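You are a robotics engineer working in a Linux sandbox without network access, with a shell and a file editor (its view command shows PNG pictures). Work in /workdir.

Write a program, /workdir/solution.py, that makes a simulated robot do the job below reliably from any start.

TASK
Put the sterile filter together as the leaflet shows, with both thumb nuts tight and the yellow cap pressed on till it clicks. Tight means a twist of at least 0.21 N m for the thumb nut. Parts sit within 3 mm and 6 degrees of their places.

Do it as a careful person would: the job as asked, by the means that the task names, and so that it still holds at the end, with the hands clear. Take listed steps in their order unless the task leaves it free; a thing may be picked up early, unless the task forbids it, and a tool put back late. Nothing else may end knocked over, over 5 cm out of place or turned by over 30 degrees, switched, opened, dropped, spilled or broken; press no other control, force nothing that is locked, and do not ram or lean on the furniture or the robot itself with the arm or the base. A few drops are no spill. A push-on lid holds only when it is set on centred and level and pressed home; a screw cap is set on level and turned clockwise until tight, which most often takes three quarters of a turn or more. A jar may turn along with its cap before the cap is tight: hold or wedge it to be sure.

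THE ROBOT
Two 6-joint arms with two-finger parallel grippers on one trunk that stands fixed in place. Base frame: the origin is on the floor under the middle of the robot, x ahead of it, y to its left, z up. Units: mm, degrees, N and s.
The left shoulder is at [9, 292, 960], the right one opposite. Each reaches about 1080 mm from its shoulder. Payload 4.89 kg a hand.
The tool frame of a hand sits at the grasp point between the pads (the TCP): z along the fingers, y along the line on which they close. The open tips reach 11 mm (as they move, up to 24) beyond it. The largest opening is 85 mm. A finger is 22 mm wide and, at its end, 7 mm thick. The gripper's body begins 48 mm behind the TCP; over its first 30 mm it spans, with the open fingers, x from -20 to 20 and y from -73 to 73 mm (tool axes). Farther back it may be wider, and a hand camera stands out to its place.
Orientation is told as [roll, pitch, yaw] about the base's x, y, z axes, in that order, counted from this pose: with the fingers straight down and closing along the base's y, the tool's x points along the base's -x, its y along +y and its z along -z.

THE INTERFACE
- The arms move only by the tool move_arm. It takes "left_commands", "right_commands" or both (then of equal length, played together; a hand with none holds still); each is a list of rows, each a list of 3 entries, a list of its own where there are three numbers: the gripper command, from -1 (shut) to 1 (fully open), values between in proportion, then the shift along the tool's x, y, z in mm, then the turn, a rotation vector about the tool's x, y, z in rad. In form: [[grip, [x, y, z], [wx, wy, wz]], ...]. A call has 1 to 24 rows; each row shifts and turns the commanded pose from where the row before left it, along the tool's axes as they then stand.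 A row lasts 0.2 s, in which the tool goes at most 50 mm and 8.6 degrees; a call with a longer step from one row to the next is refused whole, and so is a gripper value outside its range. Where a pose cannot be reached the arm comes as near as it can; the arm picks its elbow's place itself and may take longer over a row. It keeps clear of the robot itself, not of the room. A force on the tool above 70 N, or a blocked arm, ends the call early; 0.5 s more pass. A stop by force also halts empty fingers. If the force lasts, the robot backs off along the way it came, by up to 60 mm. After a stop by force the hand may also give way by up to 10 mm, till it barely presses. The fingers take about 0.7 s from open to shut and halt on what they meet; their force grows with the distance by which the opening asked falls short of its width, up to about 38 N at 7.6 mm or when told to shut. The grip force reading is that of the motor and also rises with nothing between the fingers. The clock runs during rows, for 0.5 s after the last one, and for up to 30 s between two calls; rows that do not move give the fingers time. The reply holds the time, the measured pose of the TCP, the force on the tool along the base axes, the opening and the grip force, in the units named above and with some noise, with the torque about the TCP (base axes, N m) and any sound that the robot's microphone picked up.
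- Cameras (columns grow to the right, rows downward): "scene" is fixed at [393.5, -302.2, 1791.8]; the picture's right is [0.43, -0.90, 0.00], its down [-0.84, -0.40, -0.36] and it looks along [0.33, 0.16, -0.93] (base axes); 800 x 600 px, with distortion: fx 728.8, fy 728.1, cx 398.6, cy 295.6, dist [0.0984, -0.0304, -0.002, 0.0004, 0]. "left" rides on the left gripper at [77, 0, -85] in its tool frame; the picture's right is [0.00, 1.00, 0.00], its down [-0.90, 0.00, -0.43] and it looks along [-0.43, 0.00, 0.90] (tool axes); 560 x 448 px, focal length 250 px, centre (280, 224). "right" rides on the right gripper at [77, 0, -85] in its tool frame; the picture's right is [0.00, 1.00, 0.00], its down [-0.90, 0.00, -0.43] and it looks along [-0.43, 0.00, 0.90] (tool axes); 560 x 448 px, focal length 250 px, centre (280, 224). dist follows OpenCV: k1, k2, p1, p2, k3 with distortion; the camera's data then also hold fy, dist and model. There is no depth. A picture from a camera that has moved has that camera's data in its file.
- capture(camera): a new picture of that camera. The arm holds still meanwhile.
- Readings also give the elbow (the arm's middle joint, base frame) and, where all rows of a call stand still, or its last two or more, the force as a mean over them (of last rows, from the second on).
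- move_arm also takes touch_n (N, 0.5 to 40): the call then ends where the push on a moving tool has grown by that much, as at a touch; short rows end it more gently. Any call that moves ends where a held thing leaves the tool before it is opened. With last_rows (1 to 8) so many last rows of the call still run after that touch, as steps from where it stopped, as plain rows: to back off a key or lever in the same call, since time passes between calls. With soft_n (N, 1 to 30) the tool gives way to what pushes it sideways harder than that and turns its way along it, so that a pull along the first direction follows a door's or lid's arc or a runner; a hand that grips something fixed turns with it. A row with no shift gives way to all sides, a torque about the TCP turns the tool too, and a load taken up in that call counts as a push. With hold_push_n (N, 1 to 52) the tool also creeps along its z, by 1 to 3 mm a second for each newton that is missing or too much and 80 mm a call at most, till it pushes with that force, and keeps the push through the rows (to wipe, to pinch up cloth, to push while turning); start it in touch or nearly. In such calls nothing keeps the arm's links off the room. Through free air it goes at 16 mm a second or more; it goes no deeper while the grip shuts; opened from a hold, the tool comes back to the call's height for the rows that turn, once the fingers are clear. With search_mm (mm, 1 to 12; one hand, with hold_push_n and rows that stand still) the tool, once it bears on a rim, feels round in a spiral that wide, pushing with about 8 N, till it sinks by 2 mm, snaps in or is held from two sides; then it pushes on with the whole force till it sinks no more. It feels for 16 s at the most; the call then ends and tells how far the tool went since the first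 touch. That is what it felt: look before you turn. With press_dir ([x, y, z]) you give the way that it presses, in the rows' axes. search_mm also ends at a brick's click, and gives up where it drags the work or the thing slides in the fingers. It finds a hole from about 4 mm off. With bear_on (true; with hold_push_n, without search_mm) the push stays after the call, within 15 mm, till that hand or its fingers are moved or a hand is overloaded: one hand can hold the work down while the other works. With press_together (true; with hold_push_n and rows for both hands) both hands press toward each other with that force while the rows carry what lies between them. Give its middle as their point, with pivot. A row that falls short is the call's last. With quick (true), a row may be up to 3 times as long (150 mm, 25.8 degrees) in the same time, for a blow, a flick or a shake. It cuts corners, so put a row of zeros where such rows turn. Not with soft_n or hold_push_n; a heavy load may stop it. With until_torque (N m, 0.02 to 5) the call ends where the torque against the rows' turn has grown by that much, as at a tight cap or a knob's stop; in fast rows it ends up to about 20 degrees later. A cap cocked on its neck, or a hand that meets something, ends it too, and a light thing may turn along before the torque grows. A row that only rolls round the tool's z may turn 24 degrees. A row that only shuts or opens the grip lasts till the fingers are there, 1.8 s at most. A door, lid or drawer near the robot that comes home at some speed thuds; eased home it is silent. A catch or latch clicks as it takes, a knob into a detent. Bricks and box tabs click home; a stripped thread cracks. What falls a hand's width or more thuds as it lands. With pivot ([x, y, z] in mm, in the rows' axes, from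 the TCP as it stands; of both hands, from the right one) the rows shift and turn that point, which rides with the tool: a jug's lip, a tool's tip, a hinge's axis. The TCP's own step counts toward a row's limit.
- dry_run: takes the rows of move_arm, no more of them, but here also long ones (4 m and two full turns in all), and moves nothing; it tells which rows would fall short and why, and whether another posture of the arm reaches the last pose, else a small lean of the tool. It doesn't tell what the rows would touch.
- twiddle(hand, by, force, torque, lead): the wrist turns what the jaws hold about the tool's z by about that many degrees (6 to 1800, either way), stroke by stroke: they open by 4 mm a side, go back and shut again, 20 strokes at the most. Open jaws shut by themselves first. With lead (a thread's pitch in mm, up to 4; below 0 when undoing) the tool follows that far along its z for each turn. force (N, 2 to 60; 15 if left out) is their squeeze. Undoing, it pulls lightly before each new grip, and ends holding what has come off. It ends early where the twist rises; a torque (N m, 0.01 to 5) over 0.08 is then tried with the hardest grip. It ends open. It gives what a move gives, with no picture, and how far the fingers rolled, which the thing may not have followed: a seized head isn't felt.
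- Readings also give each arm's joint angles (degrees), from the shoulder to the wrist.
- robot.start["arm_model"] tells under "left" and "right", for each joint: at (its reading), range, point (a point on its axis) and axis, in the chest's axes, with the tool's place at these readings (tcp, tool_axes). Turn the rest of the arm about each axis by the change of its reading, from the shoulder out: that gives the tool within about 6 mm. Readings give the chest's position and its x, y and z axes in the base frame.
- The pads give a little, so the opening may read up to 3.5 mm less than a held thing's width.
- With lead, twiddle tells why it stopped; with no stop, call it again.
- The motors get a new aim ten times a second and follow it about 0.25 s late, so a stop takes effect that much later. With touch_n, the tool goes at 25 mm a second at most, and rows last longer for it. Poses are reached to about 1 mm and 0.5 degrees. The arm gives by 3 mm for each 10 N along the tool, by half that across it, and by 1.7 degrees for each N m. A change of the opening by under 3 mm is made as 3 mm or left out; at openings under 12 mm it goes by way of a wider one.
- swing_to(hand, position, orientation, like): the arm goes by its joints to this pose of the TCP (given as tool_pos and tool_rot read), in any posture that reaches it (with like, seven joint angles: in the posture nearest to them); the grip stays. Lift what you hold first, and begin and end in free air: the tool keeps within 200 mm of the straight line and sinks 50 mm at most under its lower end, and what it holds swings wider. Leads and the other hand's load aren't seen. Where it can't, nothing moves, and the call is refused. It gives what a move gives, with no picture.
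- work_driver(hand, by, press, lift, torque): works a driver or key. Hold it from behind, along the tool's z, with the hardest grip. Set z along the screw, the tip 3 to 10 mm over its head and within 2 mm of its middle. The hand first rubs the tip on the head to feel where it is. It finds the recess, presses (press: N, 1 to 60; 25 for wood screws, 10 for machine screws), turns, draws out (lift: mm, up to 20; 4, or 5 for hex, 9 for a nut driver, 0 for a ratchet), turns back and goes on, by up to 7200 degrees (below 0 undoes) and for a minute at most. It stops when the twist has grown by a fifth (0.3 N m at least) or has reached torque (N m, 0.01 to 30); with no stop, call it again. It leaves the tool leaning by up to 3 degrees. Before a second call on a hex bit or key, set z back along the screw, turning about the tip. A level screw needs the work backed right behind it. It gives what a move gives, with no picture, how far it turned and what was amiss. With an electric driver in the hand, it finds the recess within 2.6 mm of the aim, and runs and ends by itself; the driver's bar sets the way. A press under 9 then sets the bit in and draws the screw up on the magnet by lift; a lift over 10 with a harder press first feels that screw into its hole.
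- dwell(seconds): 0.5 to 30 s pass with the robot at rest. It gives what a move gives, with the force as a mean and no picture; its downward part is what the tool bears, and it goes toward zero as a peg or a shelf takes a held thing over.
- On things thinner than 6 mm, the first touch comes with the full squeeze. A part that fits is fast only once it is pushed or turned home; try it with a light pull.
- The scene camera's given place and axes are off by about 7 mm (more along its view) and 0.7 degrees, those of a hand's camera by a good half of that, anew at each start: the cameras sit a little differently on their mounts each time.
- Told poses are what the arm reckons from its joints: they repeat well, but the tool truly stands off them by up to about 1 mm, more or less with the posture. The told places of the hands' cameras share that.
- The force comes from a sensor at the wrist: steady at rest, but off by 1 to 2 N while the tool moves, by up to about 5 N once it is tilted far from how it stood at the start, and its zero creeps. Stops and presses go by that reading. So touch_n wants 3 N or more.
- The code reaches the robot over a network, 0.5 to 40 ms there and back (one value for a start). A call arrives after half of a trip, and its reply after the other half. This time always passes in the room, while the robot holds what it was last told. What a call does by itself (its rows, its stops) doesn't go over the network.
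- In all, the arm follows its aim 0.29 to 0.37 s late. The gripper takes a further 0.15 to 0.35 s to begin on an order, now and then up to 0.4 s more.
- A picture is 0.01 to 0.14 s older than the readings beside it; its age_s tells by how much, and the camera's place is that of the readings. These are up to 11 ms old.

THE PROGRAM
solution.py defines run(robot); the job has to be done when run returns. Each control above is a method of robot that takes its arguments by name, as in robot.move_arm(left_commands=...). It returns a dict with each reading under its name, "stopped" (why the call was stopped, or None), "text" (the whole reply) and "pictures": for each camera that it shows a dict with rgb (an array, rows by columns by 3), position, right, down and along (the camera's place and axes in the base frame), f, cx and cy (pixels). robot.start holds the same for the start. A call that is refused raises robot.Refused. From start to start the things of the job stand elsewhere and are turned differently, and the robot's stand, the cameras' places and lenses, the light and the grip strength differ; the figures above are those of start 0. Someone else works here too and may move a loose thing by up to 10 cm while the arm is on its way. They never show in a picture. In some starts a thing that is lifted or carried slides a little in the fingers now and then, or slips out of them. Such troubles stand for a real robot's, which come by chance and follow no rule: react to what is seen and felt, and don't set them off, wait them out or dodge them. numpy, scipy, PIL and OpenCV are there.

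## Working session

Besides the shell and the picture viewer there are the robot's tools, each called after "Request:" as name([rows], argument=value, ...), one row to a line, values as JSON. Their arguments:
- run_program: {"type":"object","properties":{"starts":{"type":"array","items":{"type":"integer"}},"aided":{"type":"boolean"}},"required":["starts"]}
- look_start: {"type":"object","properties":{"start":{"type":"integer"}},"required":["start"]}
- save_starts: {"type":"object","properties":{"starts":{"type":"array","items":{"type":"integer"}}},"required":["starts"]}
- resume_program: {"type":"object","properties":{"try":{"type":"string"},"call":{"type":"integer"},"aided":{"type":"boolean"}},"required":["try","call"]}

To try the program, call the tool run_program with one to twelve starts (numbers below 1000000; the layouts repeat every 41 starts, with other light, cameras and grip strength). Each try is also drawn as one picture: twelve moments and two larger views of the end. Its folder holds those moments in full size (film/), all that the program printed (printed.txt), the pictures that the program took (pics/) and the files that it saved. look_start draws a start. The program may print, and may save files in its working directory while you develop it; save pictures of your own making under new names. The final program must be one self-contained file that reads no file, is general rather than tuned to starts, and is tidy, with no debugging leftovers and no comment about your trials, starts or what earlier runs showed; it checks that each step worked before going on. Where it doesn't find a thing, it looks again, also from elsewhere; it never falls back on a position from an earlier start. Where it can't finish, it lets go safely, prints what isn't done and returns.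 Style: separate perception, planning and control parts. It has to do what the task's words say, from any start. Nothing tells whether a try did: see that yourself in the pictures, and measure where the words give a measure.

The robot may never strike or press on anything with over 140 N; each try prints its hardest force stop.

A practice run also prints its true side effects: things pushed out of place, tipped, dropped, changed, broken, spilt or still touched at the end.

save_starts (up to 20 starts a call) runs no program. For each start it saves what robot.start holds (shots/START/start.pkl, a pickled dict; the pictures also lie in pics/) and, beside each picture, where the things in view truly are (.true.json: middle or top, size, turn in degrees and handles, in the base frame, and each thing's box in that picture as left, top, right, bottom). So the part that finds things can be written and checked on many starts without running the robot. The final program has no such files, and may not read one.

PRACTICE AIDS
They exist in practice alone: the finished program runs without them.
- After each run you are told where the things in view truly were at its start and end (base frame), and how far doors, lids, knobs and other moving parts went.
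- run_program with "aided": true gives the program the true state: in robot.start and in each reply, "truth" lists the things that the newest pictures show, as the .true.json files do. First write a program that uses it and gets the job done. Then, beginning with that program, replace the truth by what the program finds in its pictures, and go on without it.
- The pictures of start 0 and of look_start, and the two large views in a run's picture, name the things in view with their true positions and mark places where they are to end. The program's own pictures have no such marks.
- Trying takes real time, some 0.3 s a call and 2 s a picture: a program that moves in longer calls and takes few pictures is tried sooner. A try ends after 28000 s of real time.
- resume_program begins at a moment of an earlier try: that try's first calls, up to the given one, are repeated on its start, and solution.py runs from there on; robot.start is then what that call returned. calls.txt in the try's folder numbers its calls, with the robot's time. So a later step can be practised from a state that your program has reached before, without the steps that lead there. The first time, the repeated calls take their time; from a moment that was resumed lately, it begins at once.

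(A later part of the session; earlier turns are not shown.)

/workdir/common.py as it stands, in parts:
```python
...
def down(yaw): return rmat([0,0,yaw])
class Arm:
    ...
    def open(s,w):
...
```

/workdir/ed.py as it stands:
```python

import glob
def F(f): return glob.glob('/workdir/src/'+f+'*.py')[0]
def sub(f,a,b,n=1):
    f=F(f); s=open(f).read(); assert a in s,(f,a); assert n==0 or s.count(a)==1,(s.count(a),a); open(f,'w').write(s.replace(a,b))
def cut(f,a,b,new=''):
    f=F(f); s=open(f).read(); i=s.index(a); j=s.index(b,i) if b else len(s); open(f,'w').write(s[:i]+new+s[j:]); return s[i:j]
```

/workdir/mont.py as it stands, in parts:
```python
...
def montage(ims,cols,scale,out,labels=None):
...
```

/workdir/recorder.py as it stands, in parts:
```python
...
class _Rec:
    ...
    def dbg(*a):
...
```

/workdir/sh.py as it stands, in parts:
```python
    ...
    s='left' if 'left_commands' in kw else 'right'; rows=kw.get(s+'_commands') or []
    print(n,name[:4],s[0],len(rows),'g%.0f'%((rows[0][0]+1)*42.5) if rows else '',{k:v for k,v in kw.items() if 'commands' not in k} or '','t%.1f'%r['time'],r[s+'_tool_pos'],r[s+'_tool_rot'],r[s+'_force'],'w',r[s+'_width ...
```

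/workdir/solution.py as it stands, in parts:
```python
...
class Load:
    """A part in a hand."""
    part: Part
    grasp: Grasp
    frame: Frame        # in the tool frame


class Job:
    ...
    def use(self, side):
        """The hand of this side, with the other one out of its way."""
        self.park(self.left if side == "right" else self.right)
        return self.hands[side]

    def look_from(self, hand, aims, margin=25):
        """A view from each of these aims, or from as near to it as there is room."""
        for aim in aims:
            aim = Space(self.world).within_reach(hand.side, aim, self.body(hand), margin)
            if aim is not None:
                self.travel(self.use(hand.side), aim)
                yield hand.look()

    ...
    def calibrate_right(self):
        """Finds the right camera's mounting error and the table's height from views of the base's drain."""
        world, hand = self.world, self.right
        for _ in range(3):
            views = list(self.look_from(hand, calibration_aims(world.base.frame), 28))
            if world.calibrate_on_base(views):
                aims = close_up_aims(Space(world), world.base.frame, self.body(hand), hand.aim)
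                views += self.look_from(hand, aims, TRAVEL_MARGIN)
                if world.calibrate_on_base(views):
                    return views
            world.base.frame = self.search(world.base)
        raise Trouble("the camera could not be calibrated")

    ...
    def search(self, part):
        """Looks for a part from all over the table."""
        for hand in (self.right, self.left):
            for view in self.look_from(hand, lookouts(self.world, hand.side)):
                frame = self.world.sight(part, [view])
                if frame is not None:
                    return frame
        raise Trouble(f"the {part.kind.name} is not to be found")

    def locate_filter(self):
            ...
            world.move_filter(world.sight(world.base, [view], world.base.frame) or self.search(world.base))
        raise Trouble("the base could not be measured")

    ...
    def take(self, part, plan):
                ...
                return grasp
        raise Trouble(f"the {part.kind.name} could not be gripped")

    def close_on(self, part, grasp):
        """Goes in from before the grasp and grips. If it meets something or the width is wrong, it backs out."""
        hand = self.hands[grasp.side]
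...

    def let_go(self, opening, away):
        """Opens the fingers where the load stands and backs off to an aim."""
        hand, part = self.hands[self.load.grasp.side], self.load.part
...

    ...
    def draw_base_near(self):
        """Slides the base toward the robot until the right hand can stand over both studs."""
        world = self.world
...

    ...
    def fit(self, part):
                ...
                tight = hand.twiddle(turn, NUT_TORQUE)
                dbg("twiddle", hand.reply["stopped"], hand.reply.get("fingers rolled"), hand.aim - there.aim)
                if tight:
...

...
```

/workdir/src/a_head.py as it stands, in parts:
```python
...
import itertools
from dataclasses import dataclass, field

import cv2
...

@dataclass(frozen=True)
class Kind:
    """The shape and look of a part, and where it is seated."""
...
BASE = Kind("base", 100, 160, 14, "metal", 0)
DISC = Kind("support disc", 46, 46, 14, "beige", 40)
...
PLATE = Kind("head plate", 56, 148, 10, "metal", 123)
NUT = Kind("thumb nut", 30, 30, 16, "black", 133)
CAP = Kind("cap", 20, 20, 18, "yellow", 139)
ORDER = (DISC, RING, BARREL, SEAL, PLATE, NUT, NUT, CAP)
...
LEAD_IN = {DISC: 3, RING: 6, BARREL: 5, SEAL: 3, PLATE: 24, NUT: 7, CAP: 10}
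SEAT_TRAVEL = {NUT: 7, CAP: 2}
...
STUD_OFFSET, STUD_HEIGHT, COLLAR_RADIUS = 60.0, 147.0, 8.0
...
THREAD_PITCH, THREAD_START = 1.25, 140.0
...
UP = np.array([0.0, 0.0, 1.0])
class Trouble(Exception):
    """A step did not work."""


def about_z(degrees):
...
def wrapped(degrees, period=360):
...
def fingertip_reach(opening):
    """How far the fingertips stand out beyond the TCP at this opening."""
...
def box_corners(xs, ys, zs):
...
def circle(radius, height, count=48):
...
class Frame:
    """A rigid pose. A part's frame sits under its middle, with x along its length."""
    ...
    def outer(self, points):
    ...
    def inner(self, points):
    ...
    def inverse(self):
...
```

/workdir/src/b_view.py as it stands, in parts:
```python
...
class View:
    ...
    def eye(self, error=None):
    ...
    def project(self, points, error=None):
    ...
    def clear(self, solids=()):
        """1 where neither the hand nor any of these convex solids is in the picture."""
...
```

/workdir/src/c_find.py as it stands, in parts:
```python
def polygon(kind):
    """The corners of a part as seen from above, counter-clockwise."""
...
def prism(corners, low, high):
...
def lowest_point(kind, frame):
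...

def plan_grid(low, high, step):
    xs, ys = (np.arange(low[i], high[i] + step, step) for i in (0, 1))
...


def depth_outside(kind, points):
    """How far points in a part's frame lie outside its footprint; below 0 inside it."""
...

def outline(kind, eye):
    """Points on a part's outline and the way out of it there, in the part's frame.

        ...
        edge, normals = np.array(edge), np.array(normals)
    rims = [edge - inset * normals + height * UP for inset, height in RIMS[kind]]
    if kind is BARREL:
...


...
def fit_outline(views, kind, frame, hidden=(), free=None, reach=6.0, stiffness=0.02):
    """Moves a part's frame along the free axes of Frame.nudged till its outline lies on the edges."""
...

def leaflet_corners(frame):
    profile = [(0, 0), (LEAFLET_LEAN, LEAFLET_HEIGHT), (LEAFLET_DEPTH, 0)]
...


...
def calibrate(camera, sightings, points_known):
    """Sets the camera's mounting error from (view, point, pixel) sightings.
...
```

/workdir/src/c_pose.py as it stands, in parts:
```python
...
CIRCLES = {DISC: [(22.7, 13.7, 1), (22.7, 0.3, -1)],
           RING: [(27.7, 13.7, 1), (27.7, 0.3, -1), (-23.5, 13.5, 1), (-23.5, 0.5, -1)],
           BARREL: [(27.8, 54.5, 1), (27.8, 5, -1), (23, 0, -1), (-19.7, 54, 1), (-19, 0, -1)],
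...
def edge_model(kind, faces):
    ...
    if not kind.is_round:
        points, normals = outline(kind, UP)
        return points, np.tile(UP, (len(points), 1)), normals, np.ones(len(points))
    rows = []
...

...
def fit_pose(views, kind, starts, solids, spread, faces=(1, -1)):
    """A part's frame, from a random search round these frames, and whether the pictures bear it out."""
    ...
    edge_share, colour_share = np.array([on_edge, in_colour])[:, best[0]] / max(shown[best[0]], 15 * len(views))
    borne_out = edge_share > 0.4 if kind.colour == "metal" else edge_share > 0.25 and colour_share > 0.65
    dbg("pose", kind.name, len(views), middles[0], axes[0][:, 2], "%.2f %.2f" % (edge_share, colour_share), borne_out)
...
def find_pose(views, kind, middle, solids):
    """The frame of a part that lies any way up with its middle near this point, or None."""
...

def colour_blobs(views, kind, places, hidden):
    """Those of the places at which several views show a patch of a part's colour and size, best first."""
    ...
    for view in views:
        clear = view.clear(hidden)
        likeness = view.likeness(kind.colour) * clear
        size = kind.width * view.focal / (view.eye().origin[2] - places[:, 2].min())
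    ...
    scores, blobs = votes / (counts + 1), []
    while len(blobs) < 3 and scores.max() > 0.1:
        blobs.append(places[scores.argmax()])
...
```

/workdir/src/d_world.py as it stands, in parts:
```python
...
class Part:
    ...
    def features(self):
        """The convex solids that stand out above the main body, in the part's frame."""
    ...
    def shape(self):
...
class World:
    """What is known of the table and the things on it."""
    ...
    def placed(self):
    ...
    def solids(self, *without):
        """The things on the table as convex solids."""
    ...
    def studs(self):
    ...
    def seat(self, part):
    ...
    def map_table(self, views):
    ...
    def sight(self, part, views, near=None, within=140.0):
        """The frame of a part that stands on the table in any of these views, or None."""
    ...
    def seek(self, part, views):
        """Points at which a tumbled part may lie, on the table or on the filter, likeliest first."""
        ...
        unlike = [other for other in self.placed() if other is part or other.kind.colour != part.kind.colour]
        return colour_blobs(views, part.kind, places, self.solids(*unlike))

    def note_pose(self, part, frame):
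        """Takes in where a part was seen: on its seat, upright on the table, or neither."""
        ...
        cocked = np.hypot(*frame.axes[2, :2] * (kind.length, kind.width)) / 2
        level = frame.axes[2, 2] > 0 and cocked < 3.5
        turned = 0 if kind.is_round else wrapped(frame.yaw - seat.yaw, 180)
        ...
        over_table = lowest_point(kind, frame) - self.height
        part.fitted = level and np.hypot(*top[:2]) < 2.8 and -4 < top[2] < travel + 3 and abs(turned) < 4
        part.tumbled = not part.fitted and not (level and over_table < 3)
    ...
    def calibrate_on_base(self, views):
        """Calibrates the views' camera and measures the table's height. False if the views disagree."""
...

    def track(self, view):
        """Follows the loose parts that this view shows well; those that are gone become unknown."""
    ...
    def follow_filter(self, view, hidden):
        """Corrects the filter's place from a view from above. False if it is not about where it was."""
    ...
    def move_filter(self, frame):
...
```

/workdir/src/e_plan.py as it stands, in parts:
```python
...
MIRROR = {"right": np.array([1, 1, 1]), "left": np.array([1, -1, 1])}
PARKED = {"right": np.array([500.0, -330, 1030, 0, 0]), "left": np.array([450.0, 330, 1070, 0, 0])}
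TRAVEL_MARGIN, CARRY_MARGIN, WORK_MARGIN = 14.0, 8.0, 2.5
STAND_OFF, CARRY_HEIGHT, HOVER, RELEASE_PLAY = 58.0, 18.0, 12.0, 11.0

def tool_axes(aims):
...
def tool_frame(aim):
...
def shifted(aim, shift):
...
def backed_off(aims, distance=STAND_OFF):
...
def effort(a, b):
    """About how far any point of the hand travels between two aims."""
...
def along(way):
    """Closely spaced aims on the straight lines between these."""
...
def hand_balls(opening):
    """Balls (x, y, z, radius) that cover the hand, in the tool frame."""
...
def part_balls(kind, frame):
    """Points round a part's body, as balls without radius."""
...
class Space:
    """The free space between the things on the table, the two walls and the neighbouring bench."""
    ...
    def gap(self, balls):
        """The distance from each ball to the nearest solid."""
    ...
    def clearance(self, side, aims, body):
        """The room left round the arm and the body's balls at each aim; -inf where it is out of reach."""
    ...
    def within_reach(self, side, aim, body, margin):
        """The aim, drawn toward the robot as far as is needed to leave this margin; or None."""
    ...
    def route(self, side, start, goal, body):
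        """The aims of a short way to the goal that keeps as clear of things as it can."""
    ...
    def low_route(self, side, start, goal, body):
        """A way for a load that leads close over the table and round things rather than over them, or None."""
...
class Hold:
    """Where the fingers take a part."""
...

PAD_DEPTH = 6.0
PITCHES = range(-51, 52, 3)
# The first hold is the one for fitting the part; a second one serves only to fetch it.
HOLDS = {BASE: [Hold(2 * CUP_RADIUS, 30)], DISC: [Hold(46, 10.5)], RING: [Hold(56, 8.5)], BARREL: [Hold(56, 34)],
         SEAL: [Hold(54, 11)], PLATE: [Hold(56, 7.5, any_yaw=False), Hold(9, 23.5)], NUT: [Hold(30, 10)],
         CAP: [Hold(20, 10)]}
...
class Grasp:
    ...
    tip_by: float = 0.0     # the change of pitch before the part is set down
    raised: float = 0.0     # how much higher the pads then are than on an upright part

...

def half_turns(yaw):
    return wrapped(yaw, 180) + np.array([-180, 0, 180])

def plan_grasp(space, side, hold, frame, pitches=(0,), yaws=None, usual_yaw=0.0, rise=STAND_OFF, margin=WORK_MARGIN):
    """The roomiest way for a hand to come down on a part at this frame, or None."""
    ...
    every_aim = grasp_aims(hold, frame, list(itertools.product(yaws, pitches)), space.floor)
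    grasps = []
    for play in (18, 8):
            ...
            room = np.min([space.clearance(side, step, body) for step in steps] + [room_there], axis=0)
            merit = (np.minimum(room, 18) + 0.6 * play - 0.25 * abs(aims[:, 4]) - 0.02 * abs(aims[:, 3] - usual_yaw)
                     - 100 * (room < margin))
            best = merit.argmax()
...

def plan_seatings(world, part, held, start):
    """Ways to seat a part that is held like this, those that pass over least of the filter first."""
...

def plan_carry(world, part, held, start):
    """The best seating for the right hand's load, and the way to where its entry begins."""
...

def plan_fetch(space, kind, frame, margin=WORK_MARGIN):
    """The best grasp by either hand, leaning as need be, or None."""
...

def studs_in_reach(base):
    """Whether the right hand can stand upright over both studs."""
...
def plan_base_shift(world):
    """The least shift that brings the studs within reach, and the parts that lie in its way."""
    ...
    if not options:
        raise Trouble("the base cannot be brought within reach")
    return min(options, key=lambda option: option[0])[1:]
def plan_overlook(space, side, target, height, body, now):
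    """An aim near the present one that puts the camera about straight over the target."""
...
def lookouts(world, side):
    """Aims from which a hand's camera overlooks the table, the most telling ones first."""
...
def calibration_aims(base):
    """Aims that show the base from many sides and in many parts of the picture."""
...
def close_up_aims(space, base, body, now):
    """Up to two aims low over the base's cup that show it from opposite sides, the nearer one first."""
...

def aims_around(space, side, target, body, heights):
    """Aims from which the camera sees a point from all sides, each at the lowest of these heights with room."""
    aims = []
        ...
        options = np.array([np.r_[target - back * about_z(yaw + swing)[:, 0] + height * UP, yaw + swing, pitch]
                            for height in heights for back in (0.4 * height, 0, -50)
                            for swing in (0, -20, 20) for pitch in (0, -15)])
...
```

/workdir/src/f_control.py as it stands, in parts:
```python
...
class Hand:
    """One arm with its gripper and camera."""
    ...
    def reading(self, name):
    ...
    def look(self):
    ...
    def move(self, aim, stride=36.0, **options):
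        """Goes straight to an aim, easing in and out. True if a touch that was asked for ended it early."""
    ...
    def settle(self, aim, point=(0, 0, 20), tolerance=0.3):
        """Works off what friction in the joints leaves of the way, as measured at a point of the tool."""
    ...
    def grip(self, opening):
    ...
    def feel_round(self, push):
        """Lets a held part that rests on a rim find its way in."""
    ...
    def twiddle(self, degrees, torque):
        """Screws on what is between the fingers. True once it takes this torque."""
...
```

```bash
cd /workdir; python3 - <<'E'
from ed import *
# ---------- perception
cut('c_find','def outline(kind, eye):','    rims = [edge','''def perimeter(kind):
    """Points round a part's footprint and the way out of it there."""
    if kind.is_round:
        return circle(kind.width / 2, 0), circle(1, 0)
    corners = np.c_[polygon(kind), np.zeros(len(polygon(kind)))]
    points, normals = [], []
    for a, b in zip(corners, np.roll(corners, -1, axis=0)):
        length = np.linalg.norm(b - a)
        for share in np.linspace(4, length - 4, int(length / 4)) / length:
            points.append(a + (b - a) * share)
            normals.append(np.cross(b - a, UP) / length)
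    return np.array(points), np.array(normals)


def outline(kind, eye):
    """Points on a part's outline and the way out of it there, in the part's frame.

    Upright metal faces mirror the table, so metal parts show only the outline of their top.
    """
    edge, normals = perimeter(kind)
''')
sub('c_pose','''outline(kind, UP)
        return points,''','''perimeter(kind)
        return points + kind.height * UP,''')
sub('c_pose','(-23.5, 13.5, 1), (-23.5, 0.5, -1)','(-23.5, 11.5, 1), (-23.5, 2.5, -1)')
sub('c_pose','edge_share > 0.4 if kind.colour == "metal" else edge_share > 0.25 and colour_share > 0.65','edge_share > (0.23 if kind is DISC else 0.36) and (kind.colour == "metal" or colour_share > 0.6)')
sub('c_pose','def colour_blobs(views, kind, places, hidden):','def colour_blobs(views, kind, places, backdrop, hidden):')
sub('c_pose','''        clear = view.clear(hidden)
        likeness = view.likeness(kind.colour) * clear''','''        clear = view.clear(hidden)
        likeness = view.likeness(kind.colour) * clear * (1 - view.clear(backdrop))''')
sub('c_pose','scores.max() > 0.1','scores.max() > 0.2')
sub('d_','''        return colour_blobs(views, part.kind, places, self.solids(*unlike))
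''','''        backdrop = [box_corners(*np.c_[self.low + 8, self.high - 8], [self.height]),
                    self.base.frame.outer(prism(polygon(BASE), 0, STUD_HEIGHT))]
        return colour_blobs(views, part.kind, places, backdrop, self.solids(*unlike))
''')
sub('d_','level = frame.axes[2, 2] > 0 and cocked < 3.5','level = frame.axes[2, 2] > np.cos(np.radians(14)) and cocked < 5')
sub('d_','-4 < top[2] < travel + 3 and','-4.5 < top[2] < travel + 4.5 and')

# ---------- planning
cut('e_','PAD_DEPTH = 6.0','# The first hold','PAD_DEPTH, MOST_PITCH = 6.0, 51\n')
cut('e_','    raised: float = 0.0','def half_turns','''

def grasp_aims(kind, hold, frame, turns):
    """For rows of (yaw, pitch), the aims at which the pads lie on a part's axis, clear of what it lies on."""
    turns = np.atleast_2d(turns)
    lean = np.radians(abs(turns[:, 1]))
    pad_points = np.tile(frame.outer(hold.height * UP), (len(turns), 1))
    lowest = lowest_point(kind, frame) + 1.5 + 12 * np.sin(lean) + PAD_DEPTH * np.cos(lean)
    pad_points[:, 2] = np.maximum(pad_points[:, 2], lowest)
    return backed_off(np.c_[pad_points, turns], fingertip_reach(hold.width) - PAD_DEPTH)


''')
cut('e_','def plan_grasp(','    grasps = []','''def plan_grasp(space, kind, frame, side="right", hold=None, pitches=(0,), yaws=None, usual=(0, 0), margin=WORK_MARGIN):
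    """The roomiest way for a hand to come down on a part at this frame, near the usual (yaw, pitch); or None."""
    hold, rise = hold or HOLDS[kind][0], STUD_HEIGHT if kind is BASE else STAND_OFF
    if yaws is None:
        yaws = np.arange(-200, 201, 5.0) if hold.any_yaw else half_turns(frame.yaw)
    every_aim = grasp_aims(kind, hold, frame, list(itertools.product(yaws, pitches)))
''')
sub('e_','''(np.minimum(room, 18) + 0.6 * play - 0.25 * abs(aims[:, 4]) - 0.02 * abs(aims[:, 3] - usual_yaw)
                     - 100 * (room < margin))''','np.minimum(room, 18) + 0.6 * play - abs(aims[:, 3:] - usual) @ (0.02, 0.25) - 100 * (room < margin)')
cut('e_','def plan_seatings(','def plan_carry','''def fall_risk(world, seat, foot):
    """A cost for how far a load passes over the filter from this foot, and how soon it could roll off the table."""
    way = (foot - seat)[:2]
    exposure = np.linalg.norm(way)
    to_open_edges = np.array([foot[0] - world.low[0], world.high[1] - foot[1]])
    runway = (to_open_edges / np.maximum(way / exposure * (-1, 1), 0.3)).min()
    return 9 * exposure + 1.2 * max(300 - runway, 0)


def plan_seatings(world, part, held, start):
    """Ways to seat a part that is held like this, the safest first."""
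    space, kind, base = Space(world, part), part.kind, world.base.frame
    width = HOLDS[kind][0].width
    load = part_balls(kind, held)
    body = np.r_[hand_balls(width), load]
    rest = world.seat(part).outer([0, 0, SEAT_TRAVEL.get(kind, 0)])
    yaws = wrapped(base.yaw + held.yaw, 180) + np.arange(-180, 181, 10 if kind.is_round else 180)
    bearings, distances = circle(1, 0, 24) @ base.axes.T, np.arange(30, 170, 4)
    options = []
    for yaw in yaws[abs(yaws) < 200]:
        aim = np.r_[rest - tool_axes([0, 0, 0, yaw, 0]) @ held.origin, yaw, 0]
        away = over_studs(world, aim)
        room = space.clearance("right", along([aim, away]), hand_balls(width + RELEASE_PLAY)).min()
        if room < 0.5:
            continue
        hover = shifted(aim, (LEAD_IN[kind] + HOVER + kind.height / 7) * UP)
        rims = base.inner(tool_frame(aim).outer(load[:, :3]) + distances[:, None, None] * bearings[:, None, None])
        nearest = distances[(depth_outside(BASE, rims).min(axis=2) > CARRY_MARGIN + 2).argmax(axis=1)]
        shifts = np.concatenate([bearings * (nearest[:, None] + extra) for extra in (0, 12, 25, 45)])
        feet = np.array([shifted(np.r_[aim[:2], start[2], aim[3:]], shift) for shift in shifts])
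        for foot in feet[space.clearance("right", feet, body) > CARRY_MARGIN]:
            cost = fall_risk(world, aim, foot) + effort(start, foot) + 40 * max(5 - room, 0)
            for extra in (0, 25, 60, 110):
                over = shifted(hover, extra * UP)
                options.append((cost + 5 * extra, Seating(aim, away, [foot, np.r_[foot[:2], over[2:]], over, hover])))
    return (seating for _, seating in sorted(options, key=lambda option: option[0])
            if space.clearance("right", along(seating.entry), body).min() > 3)


def over_studs(world, aim):
    return np.r_[aim[:2], max(aim[2] + 40, world.height + STUD_HEIGHT + 48), aim[3:]]


''')
cut('e_','def plan_fetch(','def studs_in_reach','''def lean_of(frame, yaw):
    """By how much a part's axis leans toward this yaw, counted like a pitch."""
    ahead, _, up = frame.axes[:, 2] @ about_z(yaw)
    return np.degrees(np.arctan2(ahead, up))


def handlings(kind, frame, righting):
    """Ways to handle a part, as (hold, yaws, tip_by): those that bring it nearer to upright, or else just move it."""
    axis = frame.axes[:, 2]
    if abs(axis[2]) > 0.98:
        tips = (-90, 90) if righting and axis[2] < 0 else (0,)
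        return list(itertools.product(HOLDS[kind], [None], tips))
    bearing, ways = np.degrees(np.arctan2(axis[1], axis[0])), []
    for hold in HOLDS[kind]:
        if hold.any_yaw or abs(frame.axes[2, 1]) < 0.25:
            for yaw in half_turns(bearing if hold.any_yaw else frame.yaw):
                lean = lean_of(frame, yaw)
                wanted = 90 * (np.sign(lean) * (abs(lean) > 97) if righting else np.round(lean / 90))
                ways.append((hold, [yaw], np.clip(wanted - lean, -96, 96)))
    if abs(axis[2]) < 0.3 and not righting:
        ways.append((Hold(kind.height, kind.height / 2), half_turns(bearing + 90), 0))
    return ways


def plan_handling(space, kind, frame, righting=True, margin=WORK_MARGIN):
    """The best grasp by either hand, leaning as need be, or None."""
    grasps = []
    for side, (hold, yaws, tip_by) in itertools.product(MIRROR, handlings(kind, frame, righting)):
        pitches = [pitch for pitch in range(-MOST_PITCH, MOST_PITCH + 1, 3) if abs(pitch + tip_by) <= MOST_PITCH]
        grasp = plan_grasp(space, kind, frame, side, hold, pitches, yaws, (0, -tip_by / 2), margin)
        if grasp:
            grasp.tip_by = tip_by
            grasp.merit += 3 * (side == "right") + 6 * (hold is HOLDS[kind][0])
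            grasps.append(grasp)
    return max(grasps, key=lambda grasp: grasp.merit, default=None)


def plan_fetch(space, kind, frame):
    """A grasp for a part that the right hand cannot take upright, or None."""
    choices = itertools.product((WORK_MARGIN, -1), (True, False))
    return next(filter(None, (plan_handling(space, kind, frame, righting, margin) for margin, righting in choices)), None)


def plan_lift(space, side, aim, body):
    """The aim to which a load is raised: just off the table, or clear of what it lay among."""
    aims = np.array([shifted(aim, rise * UP) for rise in np.arange(CARRY_HEIGHT, 130, 6)])
    return aims[(space.clearance(side, aims, body) > -1).argmax()]


def free_places(world, space, kind, attitudes, start, keep_off):
    """Frames in which a part may rest on the table, with the index of their attitude; near and roomy ones first."""
    base = world.base.frame
    places = plan_grid(world.low + 45, world.high - 45, 20).reshape(-1, 2)
    detour = np.linalg.norm(places - start[:2], axis=1) + 0.7 * np.linalg.norm(places - base.origin[:2], axis=1)
    for room, place, (index, axes) in itertools.product((35, 20, 8), places[np.argsort(detour)], enumerate(attitudes)):
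        frame = Frame(np.r_[place, 0] - axes[:, 2] * kind.height / 2, axes)
        frame.origin[2] += world.height - lowest_point(kind, frame)
        rim = part_balls(kind, frame)
        on_table = (rim[:, :2] > world.low + 12).all() and (rim[:, :2] < world.high - 12).all()
        if on_table and space.gap(rim).min() > room and depth_outside(BASE, base.inner(rim[:, :3])).min() > keep_off:
            yield index, frame


def plan_set_down(world, part, taken, held, keep_off):
    """The grasp with which a held part is put down where it can next be taken upright, or tipped further."""
    space, kind, pitch = Space(world, part), part.kind, taken.aim[4] + taken.tip_by
    yaws = sorted(taken.aim[3] + np.arange(-360, 361, 45), key=lambda yaw: abs(yaw) + abs(yaw - taken.aim[3]))[:8]
    attitudes = [tool_axes([0, 0, 0, yaw, pitch]) @ held.axes for yaw in yaws]
    upright = attitudes[0][2, 2] > 0.9
    any_yaw = upright and kind.is_round
    for index, frame in free_places(world, space, kind, [np.eye(3)] if any_yaw else attitudes, taken.aim, keep_off):
        nearby = [Frame(frame.origin + shift, frame.axes) for shift in ((20, 15, 0), (0, -15, 0), (0, 0, 0))]
        if upright and not all(plan_grasp(space, kind, near) for near in nearby):
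            continue
        grasp = plan_grasp(space, kind, frame, taken.side, taken.hold, [pitch], None if any_yaw else [yaws[index]],
                           usual=(taken.aim[3], pitch))
        if grasp and (upright or all(plan_handling(space, kind, near) for near in nearby)):
            return grasp
    raise Trouble(f"there is no free place for the {kind.name}")


def plan_fastening(world, part, fingertip_height, opening):
    """An upright aim on the axis of a fitted part, with the fingertips this high over its underside."""
    place = part.frame.outer((fingertip_height + fingertip_reach(opening)) * UP)
    aims = np.array([np.r_[place, yaw, 0] for yaw in (0, 15, -15, 30, -30, 45, -45)])
    room = Space(world, part, world.base, world.plate).clearance("right", aims + (0, 0, 40, 0, 0), hand_balls(opening))
    return aims[np.minimum(room, TRAVEL_MARGIN).argmax()]


''')
E
cat > src/g_job.py <<'E'


# ======================================================================================
# The job
# ======================================================================================

NUT_TORQUE, LEAST_NUT_TORQUE = 0.32, 0.26
MOST_TRIES = 8


@dataclass
class Load:
    """A part in a hand."""
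    part: Part
    grasp: Grasp
    frame: Frame        # in the tool frame


class Handler:
    """Moves the hands about the table, and finds, takes and puts down parts."""

    def __init__(self, robot):
        self.hands = {side: Hand(robot, side) for side in MIRROR}
        self.right, self.left = self.hands["right"], self.hands["left"]
        self.world = World()
        self.load = None

    # ---- getting about ----

    @property
    def carrier(self):
        return self.hands[self.load.grasp.side]

    def body(self, hand):
        balls = hand_balls(hand.opening)
        if self.load and hand is self.carrier:
            balls = np.r_[balls, part_balls(self.load.part.kind, self.load.frame)]
        return balls

    def follow(self, hand, way):
        for aim in way:
            if effort(hand.aim, aim) > 2:
                hand.move(aim, 26.0 if self.load else 38.0)

    def travel(self, hand, goal):
        self.follow(hand, Space(self.world).route(hand.side, hand.aim, goal, self.body(hand)))

    def park(self, hand):
        if effort(hand.aim, PARKED[hand.side]) > 10:
            self.travel(hand, PARKED[hand.side])

    def use(self, side):
        """The hand of this side, with the other one out of its way."""
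        self.park(self.left if side == "right" else self.right)
        return self.hands[side]

    def look_from(self, hand, aims, margin=25):
        """A view from each of these aims, or from as near to it as there is room."""
        for aim in aims:
            aim = Space(self.world).within_reach(hand.side, aim, self.body(hand), margin)
            if aim is not None:
                self.travel(self.use(hand.side), aim)
                yield hand.look()

    # ---- finding things ----

    def survey(self):
        """Maps the table, calibrates the cameras and finds the parts."""
        world, views = self.world, {}
        for hand, first in ((self.left, (600, 100, 1080, 0, -15)), (self.right, (600, -310, 1080, 0, -15))):
            hand.move(np.array([min(hand.aim[0], first[0]), *first[1:3], 0, 0], float))
            hand.move(np.array(first, float))
            views[hand] = [hand.look()]
        world.map_table(views[self.left] + views[self.right])
        self.travel(self.left, lookouts(world, "left")[0])
        views[self.left].append(self.left.look())
        views[self.right] += self.look_from(self.right, lookouts(world, "right")[:2], 40)
        world.base.frame = world.sight(world.base, views[self.right][1:]) or self.search_base()
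        close_views = self.calibrate_right()
        world.map_table(views[self.right] + close_views)
        for part in world.parts:
            part.frame = world.sight(part, views[self.right] + close_views[::4])
        world.calibrate_on_parts(views[self.left])
        world.map_table(views[self.right] + close_views + views[self.left])
        for part in world.parts:
            part.frame = part.frame or world.sight(part, views[self.left]) or self.search(part)
        dbg("table", world.low, world.high, world.height, self.right.camera.error, self.left.camera.error)
        dbg([(p.kind.name, p.frame.origin[:2].round(1).tolist()) for p in world.placed()])

    def calibrate_right(self):
        """Finds the right camera's mounting error and the table's height from views of the base's drain."""
        world, hand = self.world, self.right
        for _ in range(3):
            views = list(self.look_from(hand, calibration_aims(world.base.frame), 28))
            if world.calibrate_on_base(views):
                aims = close_up_aims(Space(world), world.base.frame, self.body(hand), hand.aim)
                views += self.look_from(hand, aims, TRAVEL_MARGIN)
                if world.calibrate_on_base(views):
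                    return views
            world.base.frame = self.search_base()
        raise Trouble("the camera could not be calibrated")

    def search(self, part):
        """The frame of a part that stands upright anywhere on the table, or None."""
        views = (view for hand in self.hands.values() for view in self.look_from(hand, lookouts(self.world, hand.side)))
        return next(filter(None, (self.world.sight(part, [view]) for view in views)), None)

    def search_base(self):
        frame = self.search(self.world.base)
        if frame is None:
            raise Trouble("the base is not to be found")
        return frame

    def examine(self, part, place):
        """Looks from all sides for a part that lies any way up near this place. True if it is there."""
        world, space = self.world, Space(self.world)
        aims = {hand: aims_around(space, hand.side, place, hand_balls(85)) for hand in self.hands.values()}
        hand = self.right if len(aims[self.right]) >= min(3, len(aims[self.left])) else self.left
        hand.grip(85)
        views = list(self.look_from(hand, aims[hand], TRAVEL_MARGIN))
        frame = find_pose(views, part.kind, place, world.solids()) if len(views) > 1 else None
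        if frame is None or lowest_point(part.kind, frame) < world.height - 6:
            return False
        world.note_pose(part, frame)
        return True

    def find(self, part):
        """Finds a part whose place is unknown, however it lies."""
        world, views = self.world, []
        if part.kind is PLATE or not part.tumbled:
            part.frame = self.search(part)
            part.tumbled = part.frame is None
            if not part.tumbled:
                return
        self.locate_filter()
        for hand in self.hands.values():
            views += self.look_from(hand, lookouts(world, hand.side))
            for view in views:
                world.track(view)
            places = world.seek(part, views) + [world.seat(part).outer(part.kind.height / 2 * UP)]
            if any(self.examine(part, place) for place in places):
                return
        raise Hopeless(f"the {part.kind.name} is not to be found")

    def locate_filter(self):
        """Measures from above where the filter stands now. Returns the view."""
        world, hand = self.world, self.use("right")
        for attempt in range(4):
            self.travel(hand, plan_overlook(world, self.body(hand), hand.aim))
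            view = hand.look()
            if world.follow_filter(view):
                return view
            world.move_filter(world.sight(world.base, [view], world.base.frame) or self.search_base())
        raise Trouble("the base could not be measured")

    # ---- handling parts ----

    def take(self, part, plan):
        """Grips a part as the plan says, planning anew while it is seen elsewhere. False if there is no plan."""
        world, confirmed = self.world, False
        for _ in range(MOST_TRIES):
            grasp = plan(Space(world, part), part.kind, part.frame)
            if grasp is None:
                return False
            hand, expected = self.use(grasp.side), part.frame
            hand.grip(grasp.opening)
            self.travel(hand, grasp.before)
            if not confirmed and not part.tumbled:
                view = hand.look()
                part.frame = world.sight(part, [view], expected)
                dbg("take", part.kind.name, grasp.side, grasp.aim, grasp.opening, expected.origin[:2], part.frame and part.frame.origin[:2])
                world.track(view)
            if part.frame is None:
                part.frame = expected
                part.frame = self.search_base() if part is world.base else self.search(part)
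                if part.frame is None:
                    raise Trouble(f"the {part.kind.name} is gone")
                confirmed = displacement(part.kind, expected, part.frame) < 4
            elif displacement(part.kind, expected, part.frame) < 4:
                self.close_on(part, adapted(grasp, part.kind, expected, part.frame))
                return True
        raise Trouble(f"the {part.kind.name} does not stay in one place")

    def close_on(self, part, grasp):
        """Goes in from before the grasp and grips. If it meets something or the width is wrong, it backs out."""
        hand, frame, part.frame = self.hands[grasp.side], part.frame, None
        if hand.move(grasp.aim, 5.0, touch_n=7):
            hand.move(shifted(hand.aim, 2 * UP), 2.0)
        else:
            hand.settle(grasp.aim, tolerance=0.6)
        if np.linalg.norm((hand.aim - grasp.aim)[:3]) < 4:
            held = hand.frame.inverse() @ frame
            hand.grip(grasp.hold.width - 9)
            dbg("gripped", grasp.side, grasp.aim, grasp.tip_by, hand.opening, hand.reading("grasp_force"), held.origin)
            if -4 < hand.opening - grasp.hold.width < 1.5:
                held.origin[1] -= held.outer(grasp.hold.height * UP)[1]
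                self.load = Load(part, grasp, held)
                return
            hand.grip(grasp.opening)
        part.frame, part.tumbled = (frame, False) if part is self.world.base else (None, True)
        hand.move(grasp.before)
        raise Trouble(f"the {part.kind.name} could not be gripped")

    def lift(self):
        hand = self.carrier
        hand.move(plan_lift(Space(self.world), hand.side, self.load.grasp.aim, self.body(hand)), 20.0)

    def let_go(self, opening, away):
        """Opens the fingers where the load stands and backs off to an aim."""
        hand, part = self.carrier, self.load.part
        frame, self.load = hand.frame @ self.load.frame, None
        part.frame = Frame.upright(*frame.origin[:2], self.world.height, frame.yaw)
        hand.grip(opening)
        hand.move(away, 20.0)

    def set_down(self, keep_off=0.0):
        """Puts the load on a free place, at least this far from the base."""
        hand, load, space = self.carrier, self.load, Space(self.world)
        there = plan_set_down(self.world, load.part, load.grasp, load.frame, keep_off)
        trip = hand.side, hand.aim, shifted(there.aim, CARRY_HEIGHT * UP), self.body(hand)
        self.follow(hand, space.low_route(*trip) or space.route(*trip))
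        hand.move(shifted(there.aim, -6 * UP), 1.5, touch_n=4)
        self.let_go(there.opening, there.before)
        if load.part.tumbled:
            place, load.part.frame = (tool_frame(there.aim) @ load.frame).outer(load.part.kind.height / 2 * UP), None
            self.examine(load.part, place)

    def fetch(self, part, keep_off=0.0):
        """Brings a part nearer, and nearer to upright."""
        if not self.take(part, plan_fetch):
            raise Hopeless(f"the {part.kind.name} lies where no hand can grip it")
        self.lift()
        self.set_down(keep_off)

    def note_drop(self):
        """Counts the load as lying anywhere, and takes the empty hand away."""
        if self.load:
            hand, load, self.load = self.carrier, self.load, None
            if load.part is self.world.base:
                frame = hand.frame @ load.frame
                load.part.frame = Frame.upright(*frame.origin[:2], self.world.height, frame.yaw)
            else:
                load.part.tumbled = True
            hand.grip(load.grasp.hold.width + RELEASE_PLAY)
            hand.move(shifted(hand.aim, 40 * UP), 5.0, touch_n=10)


class Job(Handler):
    """The steps of the leaflet."""

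    def draw_base_near(self):
        """Slides the base toward the robot until the right hand can stand over both studs."""
        world = self.world
        for _ in range(2 * MOST_TRIES):
            if studs_in_reach(world.base.frame):
                return
            for part in world.parts:
                if part.frame is None:
                    self.find(part)
            shift, blockers = plan_base_shift(world)
            if blockers:
                self.fetch(blockers[0], keep_off=np.linalg.norm(shift) + 35)
            elif self.take(world.base, partial(plan_grasp, pitches=range(-30, 31, 3))):
                grasp = self.load.grasp
                self.right.move(shifted(grasp.aim, shift), 4.0, touch_n=25)
                self.let_go(grasp.opening, self.right.aim + grasp.before - grasp.aim)
                self.locate_filter()
            else:
                break
        raise Hopeless("the base cannot be brought within reach")

    def bring_over_seat(self):
        """Lifts the load and carries it to just above its seat, watching how it sits in the fingers."""
        world, hand, load = self.world, self.right, self.load
        kind = load.part.kind
        gripped = measure_held(hand.look(), kind, load.frame)
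        self.lift()
        seating, way = plan_carry(world, load.part, load.frame, hand.aim)
        dbg("way", np.array([hand.aim] + way + seating.entry[1::2]).round().astype(int).tolist())
        self.follow(hand, way)
        if displacement(kind, gripped, measure_held(hand.look(), kind, gripped)) > 2:
            raise Trouble(f"the {kind.name} has slid in the fingers")
        self.follow(hand, seating.entry)
        view = hand.look()
        now = measure_held(view, kind, gripped)
        if world.filter_has_moved(view, (view.tool @ now).outer(load.part.shape()[0])):
            self.follow(hand, seating.entry[::-1])
            raise Trouble("the filter has been moved")
        if displacement(kind, gripped, now) > 2:
            seating.aim = shifted(seating.aim, view.tool.axes @ (gripped.origin - now.origin))
        hand.settle(np.r_[seating.aim[:2], seating.entry[-1][2:]], load.frame.origin)
        return seating

    def place(self):
        """Sets the load on its seat and checks that it sits there."""
        hand, part = self.right, self.load.part
        seating = self.bring_over_seat()
        hand.move(shifted(seating.aim, -4 * UP), 1.2, touch_n=5)
        dbg("seat", part.kind.name, hand.aim - seating.aim, hand.reading("force"))
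        if hand.aim[2] - seating.aim[2] > 1.5:
            hand.feel_round(8)
            dbg("felt", hand.aim - seating.aim, hand.reply["stopped"])
        if hand.aim[2] - seating.aim[2] > 6:
            self.follow(hand, seating.entry[::-1])
            raise Trouble(f"the {part.kind.name} does not go onto its seat")
        self.let_go(self.load.grasp.hold.width + RELEASE_PLAY, seating.away)
        part.frame, part.fitted = self.world.seat(part) @ Frame(SEAT_TRAVEL.get(part.kind, 0) * UP), True
        self.inspect(part)

    def inspect(self, part):
        """Checks from two sides that a part is on its seat. Returns how far it has yet to go down."""
        world, rise = self.world, part.frame.origin[2] - self.world.seat(part).origin[2]
        part.fitted = False
        views = [self.right.look(), self.locate_filter()]
        start = world.seat(part) @ Frame(rise * UP)
        frame, borne_out = fit_pose(views, part.kind, [start] * 8, world.solids(part), 3.0, faces=(1,))
        world.note_pose(part, frame)
        if not (borne_out and part.fitted):
            part.frame, part.fitted, part.tumbled = None, False, True
            raise Trouble(f"the {part.kind.name} is not seen on its seat")
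        return part.frame.origin[2] - world.seat(part).origin[2]

    def tighten(self, nut):
        """Screws down a nut that sits on its stud."""
        world, hand = self.world, self.use("right")
        aim = plan_fastening(world, nut, HOLDS[NUT][0].height - PAD_DEPTH + 1, NUT.width)
        home = aim[2] - (nut.frame.origin - world.seat(nut).origin)[2]
        hand.grip(NUT.width + 16)
        self.travel(hand, over_studs(world, aim))
        tight = False
        if not hand.move(aim, 5.0, touch_n=7):
            for degrees, torque in [(900, NUT_TORQUE)] * 3 + [(150, LEAST_NUT_TORQUE)]:
                hand.settle(np.r_[aim[:2], max(hand.aim[2], home), aim[3:]], tolerance=0.4)
                tight = hand.twiddle(degrees, torque)
                dbg("twiddle", hand.reply["stopped"], hand.reply.get("fingers rolled"), hand.aim - aim)
                if tight:
                    break
        hand.move(over_studs(world, np.r_[hand.aim[:4], 0]), 20.0)
        hand.move(over_studs(world, aim))
        if self.inspect(nut) > 3:
            self.loosen(nut)
            raise Trouble("the thumb nut has not gone down its thread")
        if not tight:
            raise Trouble("the thumb nut is not tight")

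    def loosen(self, nut):
        """Backs a nut off its thread, so that it can be started again."""
        world, hand = self.world, self.right
        aim = plan_fastening(world, nut, HOLDS[NUT][0].height - PAD_DEPTH + 1, NUT.width)
        engaged = world.height + THREAD_START - nut.frame.origin[2]
        self.travel(hand, over_studs(world, aim))
        if not hand.move(aim, 5.0, touch_n=7):
            hand.twiddle(-360 * (engaged / THREAD_PITCH + 1), 2 * NUT_TORQUE)
            hand.grip(NUT.width + 16)
        hand.move(over_studs(world, np.r_[hand.aim[:4], 0]), 20.0)
        self.inspect(nut)

    def press(self, cap):
        """Presses the cap home with the shut fingertips."""
        world, hand = self.world, self.use("right")
        aim = plan_fastening(world, cap, CAP.height, 0)
        hand.grip(0)
        self.travel(hand, over_studs(world, aim))
        for force in (26, 38):
            hand.settle(shifted(aim, 6 * UP), tolerance=0.5)
            if "snap" not in hand.sounds:
                hand.move(shifted(aim, -18 * UP), 0.8, touch_n=force)
                dbg("press", hand.aim - aim, hand.reading("force"), hand.sounds)
        hand.move(over_studs(world, aim), 20.0)
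        hand.grip(85)
        self.inspect(cap)
        if "snap" not in hand.sounds:
            raise Trouble("the cap has not clicked")

    def fit(self, part):
        """Does the leaflet's step for a part, from wherever the part is."""
        for _ in range(MOST_TRIES):
            self.draw_base_near()
            if part.frame is None:
                self.find(part)
            if part.fitted:
                break
            if not part.tumbled and self.take(part, plan_grasp):
                self.right.sounds = ""
                self.place()
            else:
                self.fetch(part)
        if not part.fitted:
            raise Trouble(f"the {part.kind.name} could not be stood within reach")
        if part.kind is NUT:
            self.tighten(part)
        elif part.kind is CAP:
            self.press(part)

    def persist(self, step):
        """Does a step, and after a trouble frees the hand, looks where the filter is and tries again."""
        dropped = False
        for attempt in range(MOST_TRIES):
            try:
                if dropped:
                    self.note_drop()
                elif self.load:
                    self.set_down()
                if attempt and self.right.camera.calibrated:
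                    self.locate_filter()
                return step()
            except Trouble as trouble:
                print("Trying again:", trouble)
                dropped = isinstance(trouble, Dropped)
        raise Hopeless("a step has failed again and again")

    def withdraw(self):
        """Puts down what is held and takes both hands out of the way."""
        with suppress(Trouble):
            if self.load:
                self.set_down()
        with suppress(Trouble):
            if self.load:
                self.carrier.move(shifted(self.carrier.aim, -200 * UP), 4.0, touch_n=5)
                self.note_drop()
        for hand in self.hands.values():
            with suppress(Trouble):
                self.park(hand)


def run(robot):
    job = Job(robot)
    to_do = list(job.world.parts)
    first_nut = to_do[ORDER.index(NUT)]
    to_do.insert(ORDER.index(CAP), first_nut)   # it is tried once more when the second one is tight
    try:
        job.persist(job.survey)
        while to_do:
            job.persist(partial(job.fit, to_do[0]))
            del to_do[0]
        print("The filter is assembled.")
    except Hopeless as reason:
        print(f"Stopped because {reason}. Not done:", ", ".join(part.kind.name for part in dict.fromkeys(to_do)))
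    if job.world.low is not None:
        job.withdraw()
E
python3 - <<'E'
from ed import *
sub('a_','from dataclasses import dataclass, field\n','from contextlib import suppress\nfrom dataclasses import dataclass, field, replace\nfrom functools import partial\n')
sub('a_','''    """A step did not work."""
''','''    """A step did not work, but may if it is tried again."""


class Hopeless(Exception):
    """The job cannot be finished."""
''')
sub('c_find','def plan_grid(','''def displacement(kind, before, after):
    """How far a part, or an end of a long one, has moved between two frames."""
    turn = 0 if kind.is_round else np.linalg.norm(np.cross(before.axes[:, 0], after.axes[:, 0]))
    return np.linalg.norm(after.origin - before.origin) + turn * kind.length / 2


def plan_grid(''')
sub('c_find','def leaflet_corners(','''def measure_held(view, kind, held):
    """The frame, in the tool's, in which the hand's own camera sees its load; the given one if it shows badly."""
    fit = fit_outline([view], kind, view.tool @ held, free=(0, 1, 2) if kind.is_round else (0, 1, 2, 4), reach=8)
    dbg("held", kind.name, (view.tool.inverse() @ fit.frame).origin - held.origin, "%.1f %.2f" % (displacement(kind, view.tool @ held, fit.frame), fit.support))
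    return view.tool.inverse() @ fit.frame if fit.support > 0.7 else held


def leaflet_corners(''')
sub('d_','    def track(self, view):','''    def calibrate_on_parts(self, views):
        """Calibrates the views' camera on things that the other camera has measured."""
        sightings = []
        for view, part in itertools.product(views, self.placed()):
            seen, top = self.sight(part, [view], part.frame, within=28), part.kind.height * UP
            if seen is not None:
                sightings.append((view, part.frame.origin + top, view.project(seen.origin + top)))
        calibrate(views[0].camera, sightings, points_known=True)

    def track(self, view):''')
sub('e_','@dataclass\nclass Seating','''def adapted(grasp, kind, planned, frame):
    """The grasp for a part that has turned out to lie at this frame, near the planned one."""
    turned = 0 if grasp.hold.any_yaw else wrapped(frame.yaw - planned.yaw, 180)
    aim = grasp_aims(kind, grasp.hold, frame, grasp.aim[3:] + (turned, 0))[0]
    return replace(grasp, aim=aim, before=grasp.before + aim - grasp.aim)


@dataclass
class Seating''')
sub('e_','def aims_around(space, side, target, body, heights):','def aims_around(space, side, target, body):')
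sub('e_','each at the lowest of these heights with room','each as low as there is room')
sub('e_','for height in heights for back','for height in (90, 130, 170, 220) for back')
sub('e_','58.0, 18.0, 12.0, 11.0','58.0, 18.0, 10.0, 11.0')
E
cat > tmp/t19.py <<'E'
exec(open('/workdir/tmp/t16.py').read().split("if __name__==")[0])
ims=[]
for d in sys.argv[1:]:
    R=Run(d); out=[]
    for n in R.ns:
        w=R.world(n)
        if not w.load: continue
        p,held=w.load; v=R.view(n); c=(v.tool@held).origin
        if np.linalg.norm((c-w.seat(p).origin)[:2])>5: continue
        r=[]
        for mark in [w.base]+[w.plate]*w.plate.fitted:
            hid=[(v.tool@held).outer(p.shape()[0])]+w.solids(mark)+[mark.frame.outer(s) for s in mark.features()]
            f=fit_outline([v],mark.kind,mark.frame,hid,stiffness=.5); r.append('%.1f s%.2f v%.2f'%(displacement(mark.kind,mark.frame,f.frame),f.support,f.visible))
        out.append('/'.join(r))
        if len(ims)<8: ims.append(gam(v))
    print(' | '.join(out))
montage(ims,4,.7,'tmp/m.png')
E
python3 tmp/t19.py 016_start13 016_start4 016_start22 016_start60
```

```text
0.5 s1.00 v0.56 | 0.3 s1.00 v0.52 | 0.6 s0.99 v0.55 | 0.5 s1.00 v0.53 | 1.0 s1.00 v0.25 | 0.5 s1.00 v0.56/1.1 s1.00 v0.19 | 0.4 s1.00 v0.46/1.3 s1.00 v0.16 | 0.5 s1.00 v0.44/1.3 s1.00 v0.13
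0.4 s1.00 v0.48 | 0.2 s1.00 v0.51 | 0.5 s1.00 v0.52 | 0.5 s1.00 v0.53 | 0.1 s1.00 v0.03 | 0.9 s1.00 v0.48/0.8 s1.00 v0.16 | 0.7 s1.00 v0.46/1.1 s1.00 v0.19 | 1.1 s1.00 v0.42/1.0 s0.94 v0.17
0.4 s1.00 v0.61 | 0.4 s1.00 v0.42 | 0.5 s1.00 v0.48 | 0.5 s1.00 v0.53 | 0.9 s1.00 v0.26 | 0.2 s1.00 v0.45/0.4 s1.00 v0.05 | 0.2 s1.00 v0.28/1.0 s0.92 v0.41 | 0.7 s1.00 v0.42/1.4 s1.00 v0.23
0.4 s0.98 v0.48 | 0.7 s1.00 v0.42 | 0.4 s1.00 v0.54 | 0.4 s1.00 v0.54 | 0.3 s0.87 v0.23 | 0.3 s1.00 v0.47/0.5 s1.00 v0.21 | 0.7 s1.00 v0.46/1.0 s1.00 v0.19 | 0.3 s1.00 v0.45/0.6 s1.00 v0.16
```

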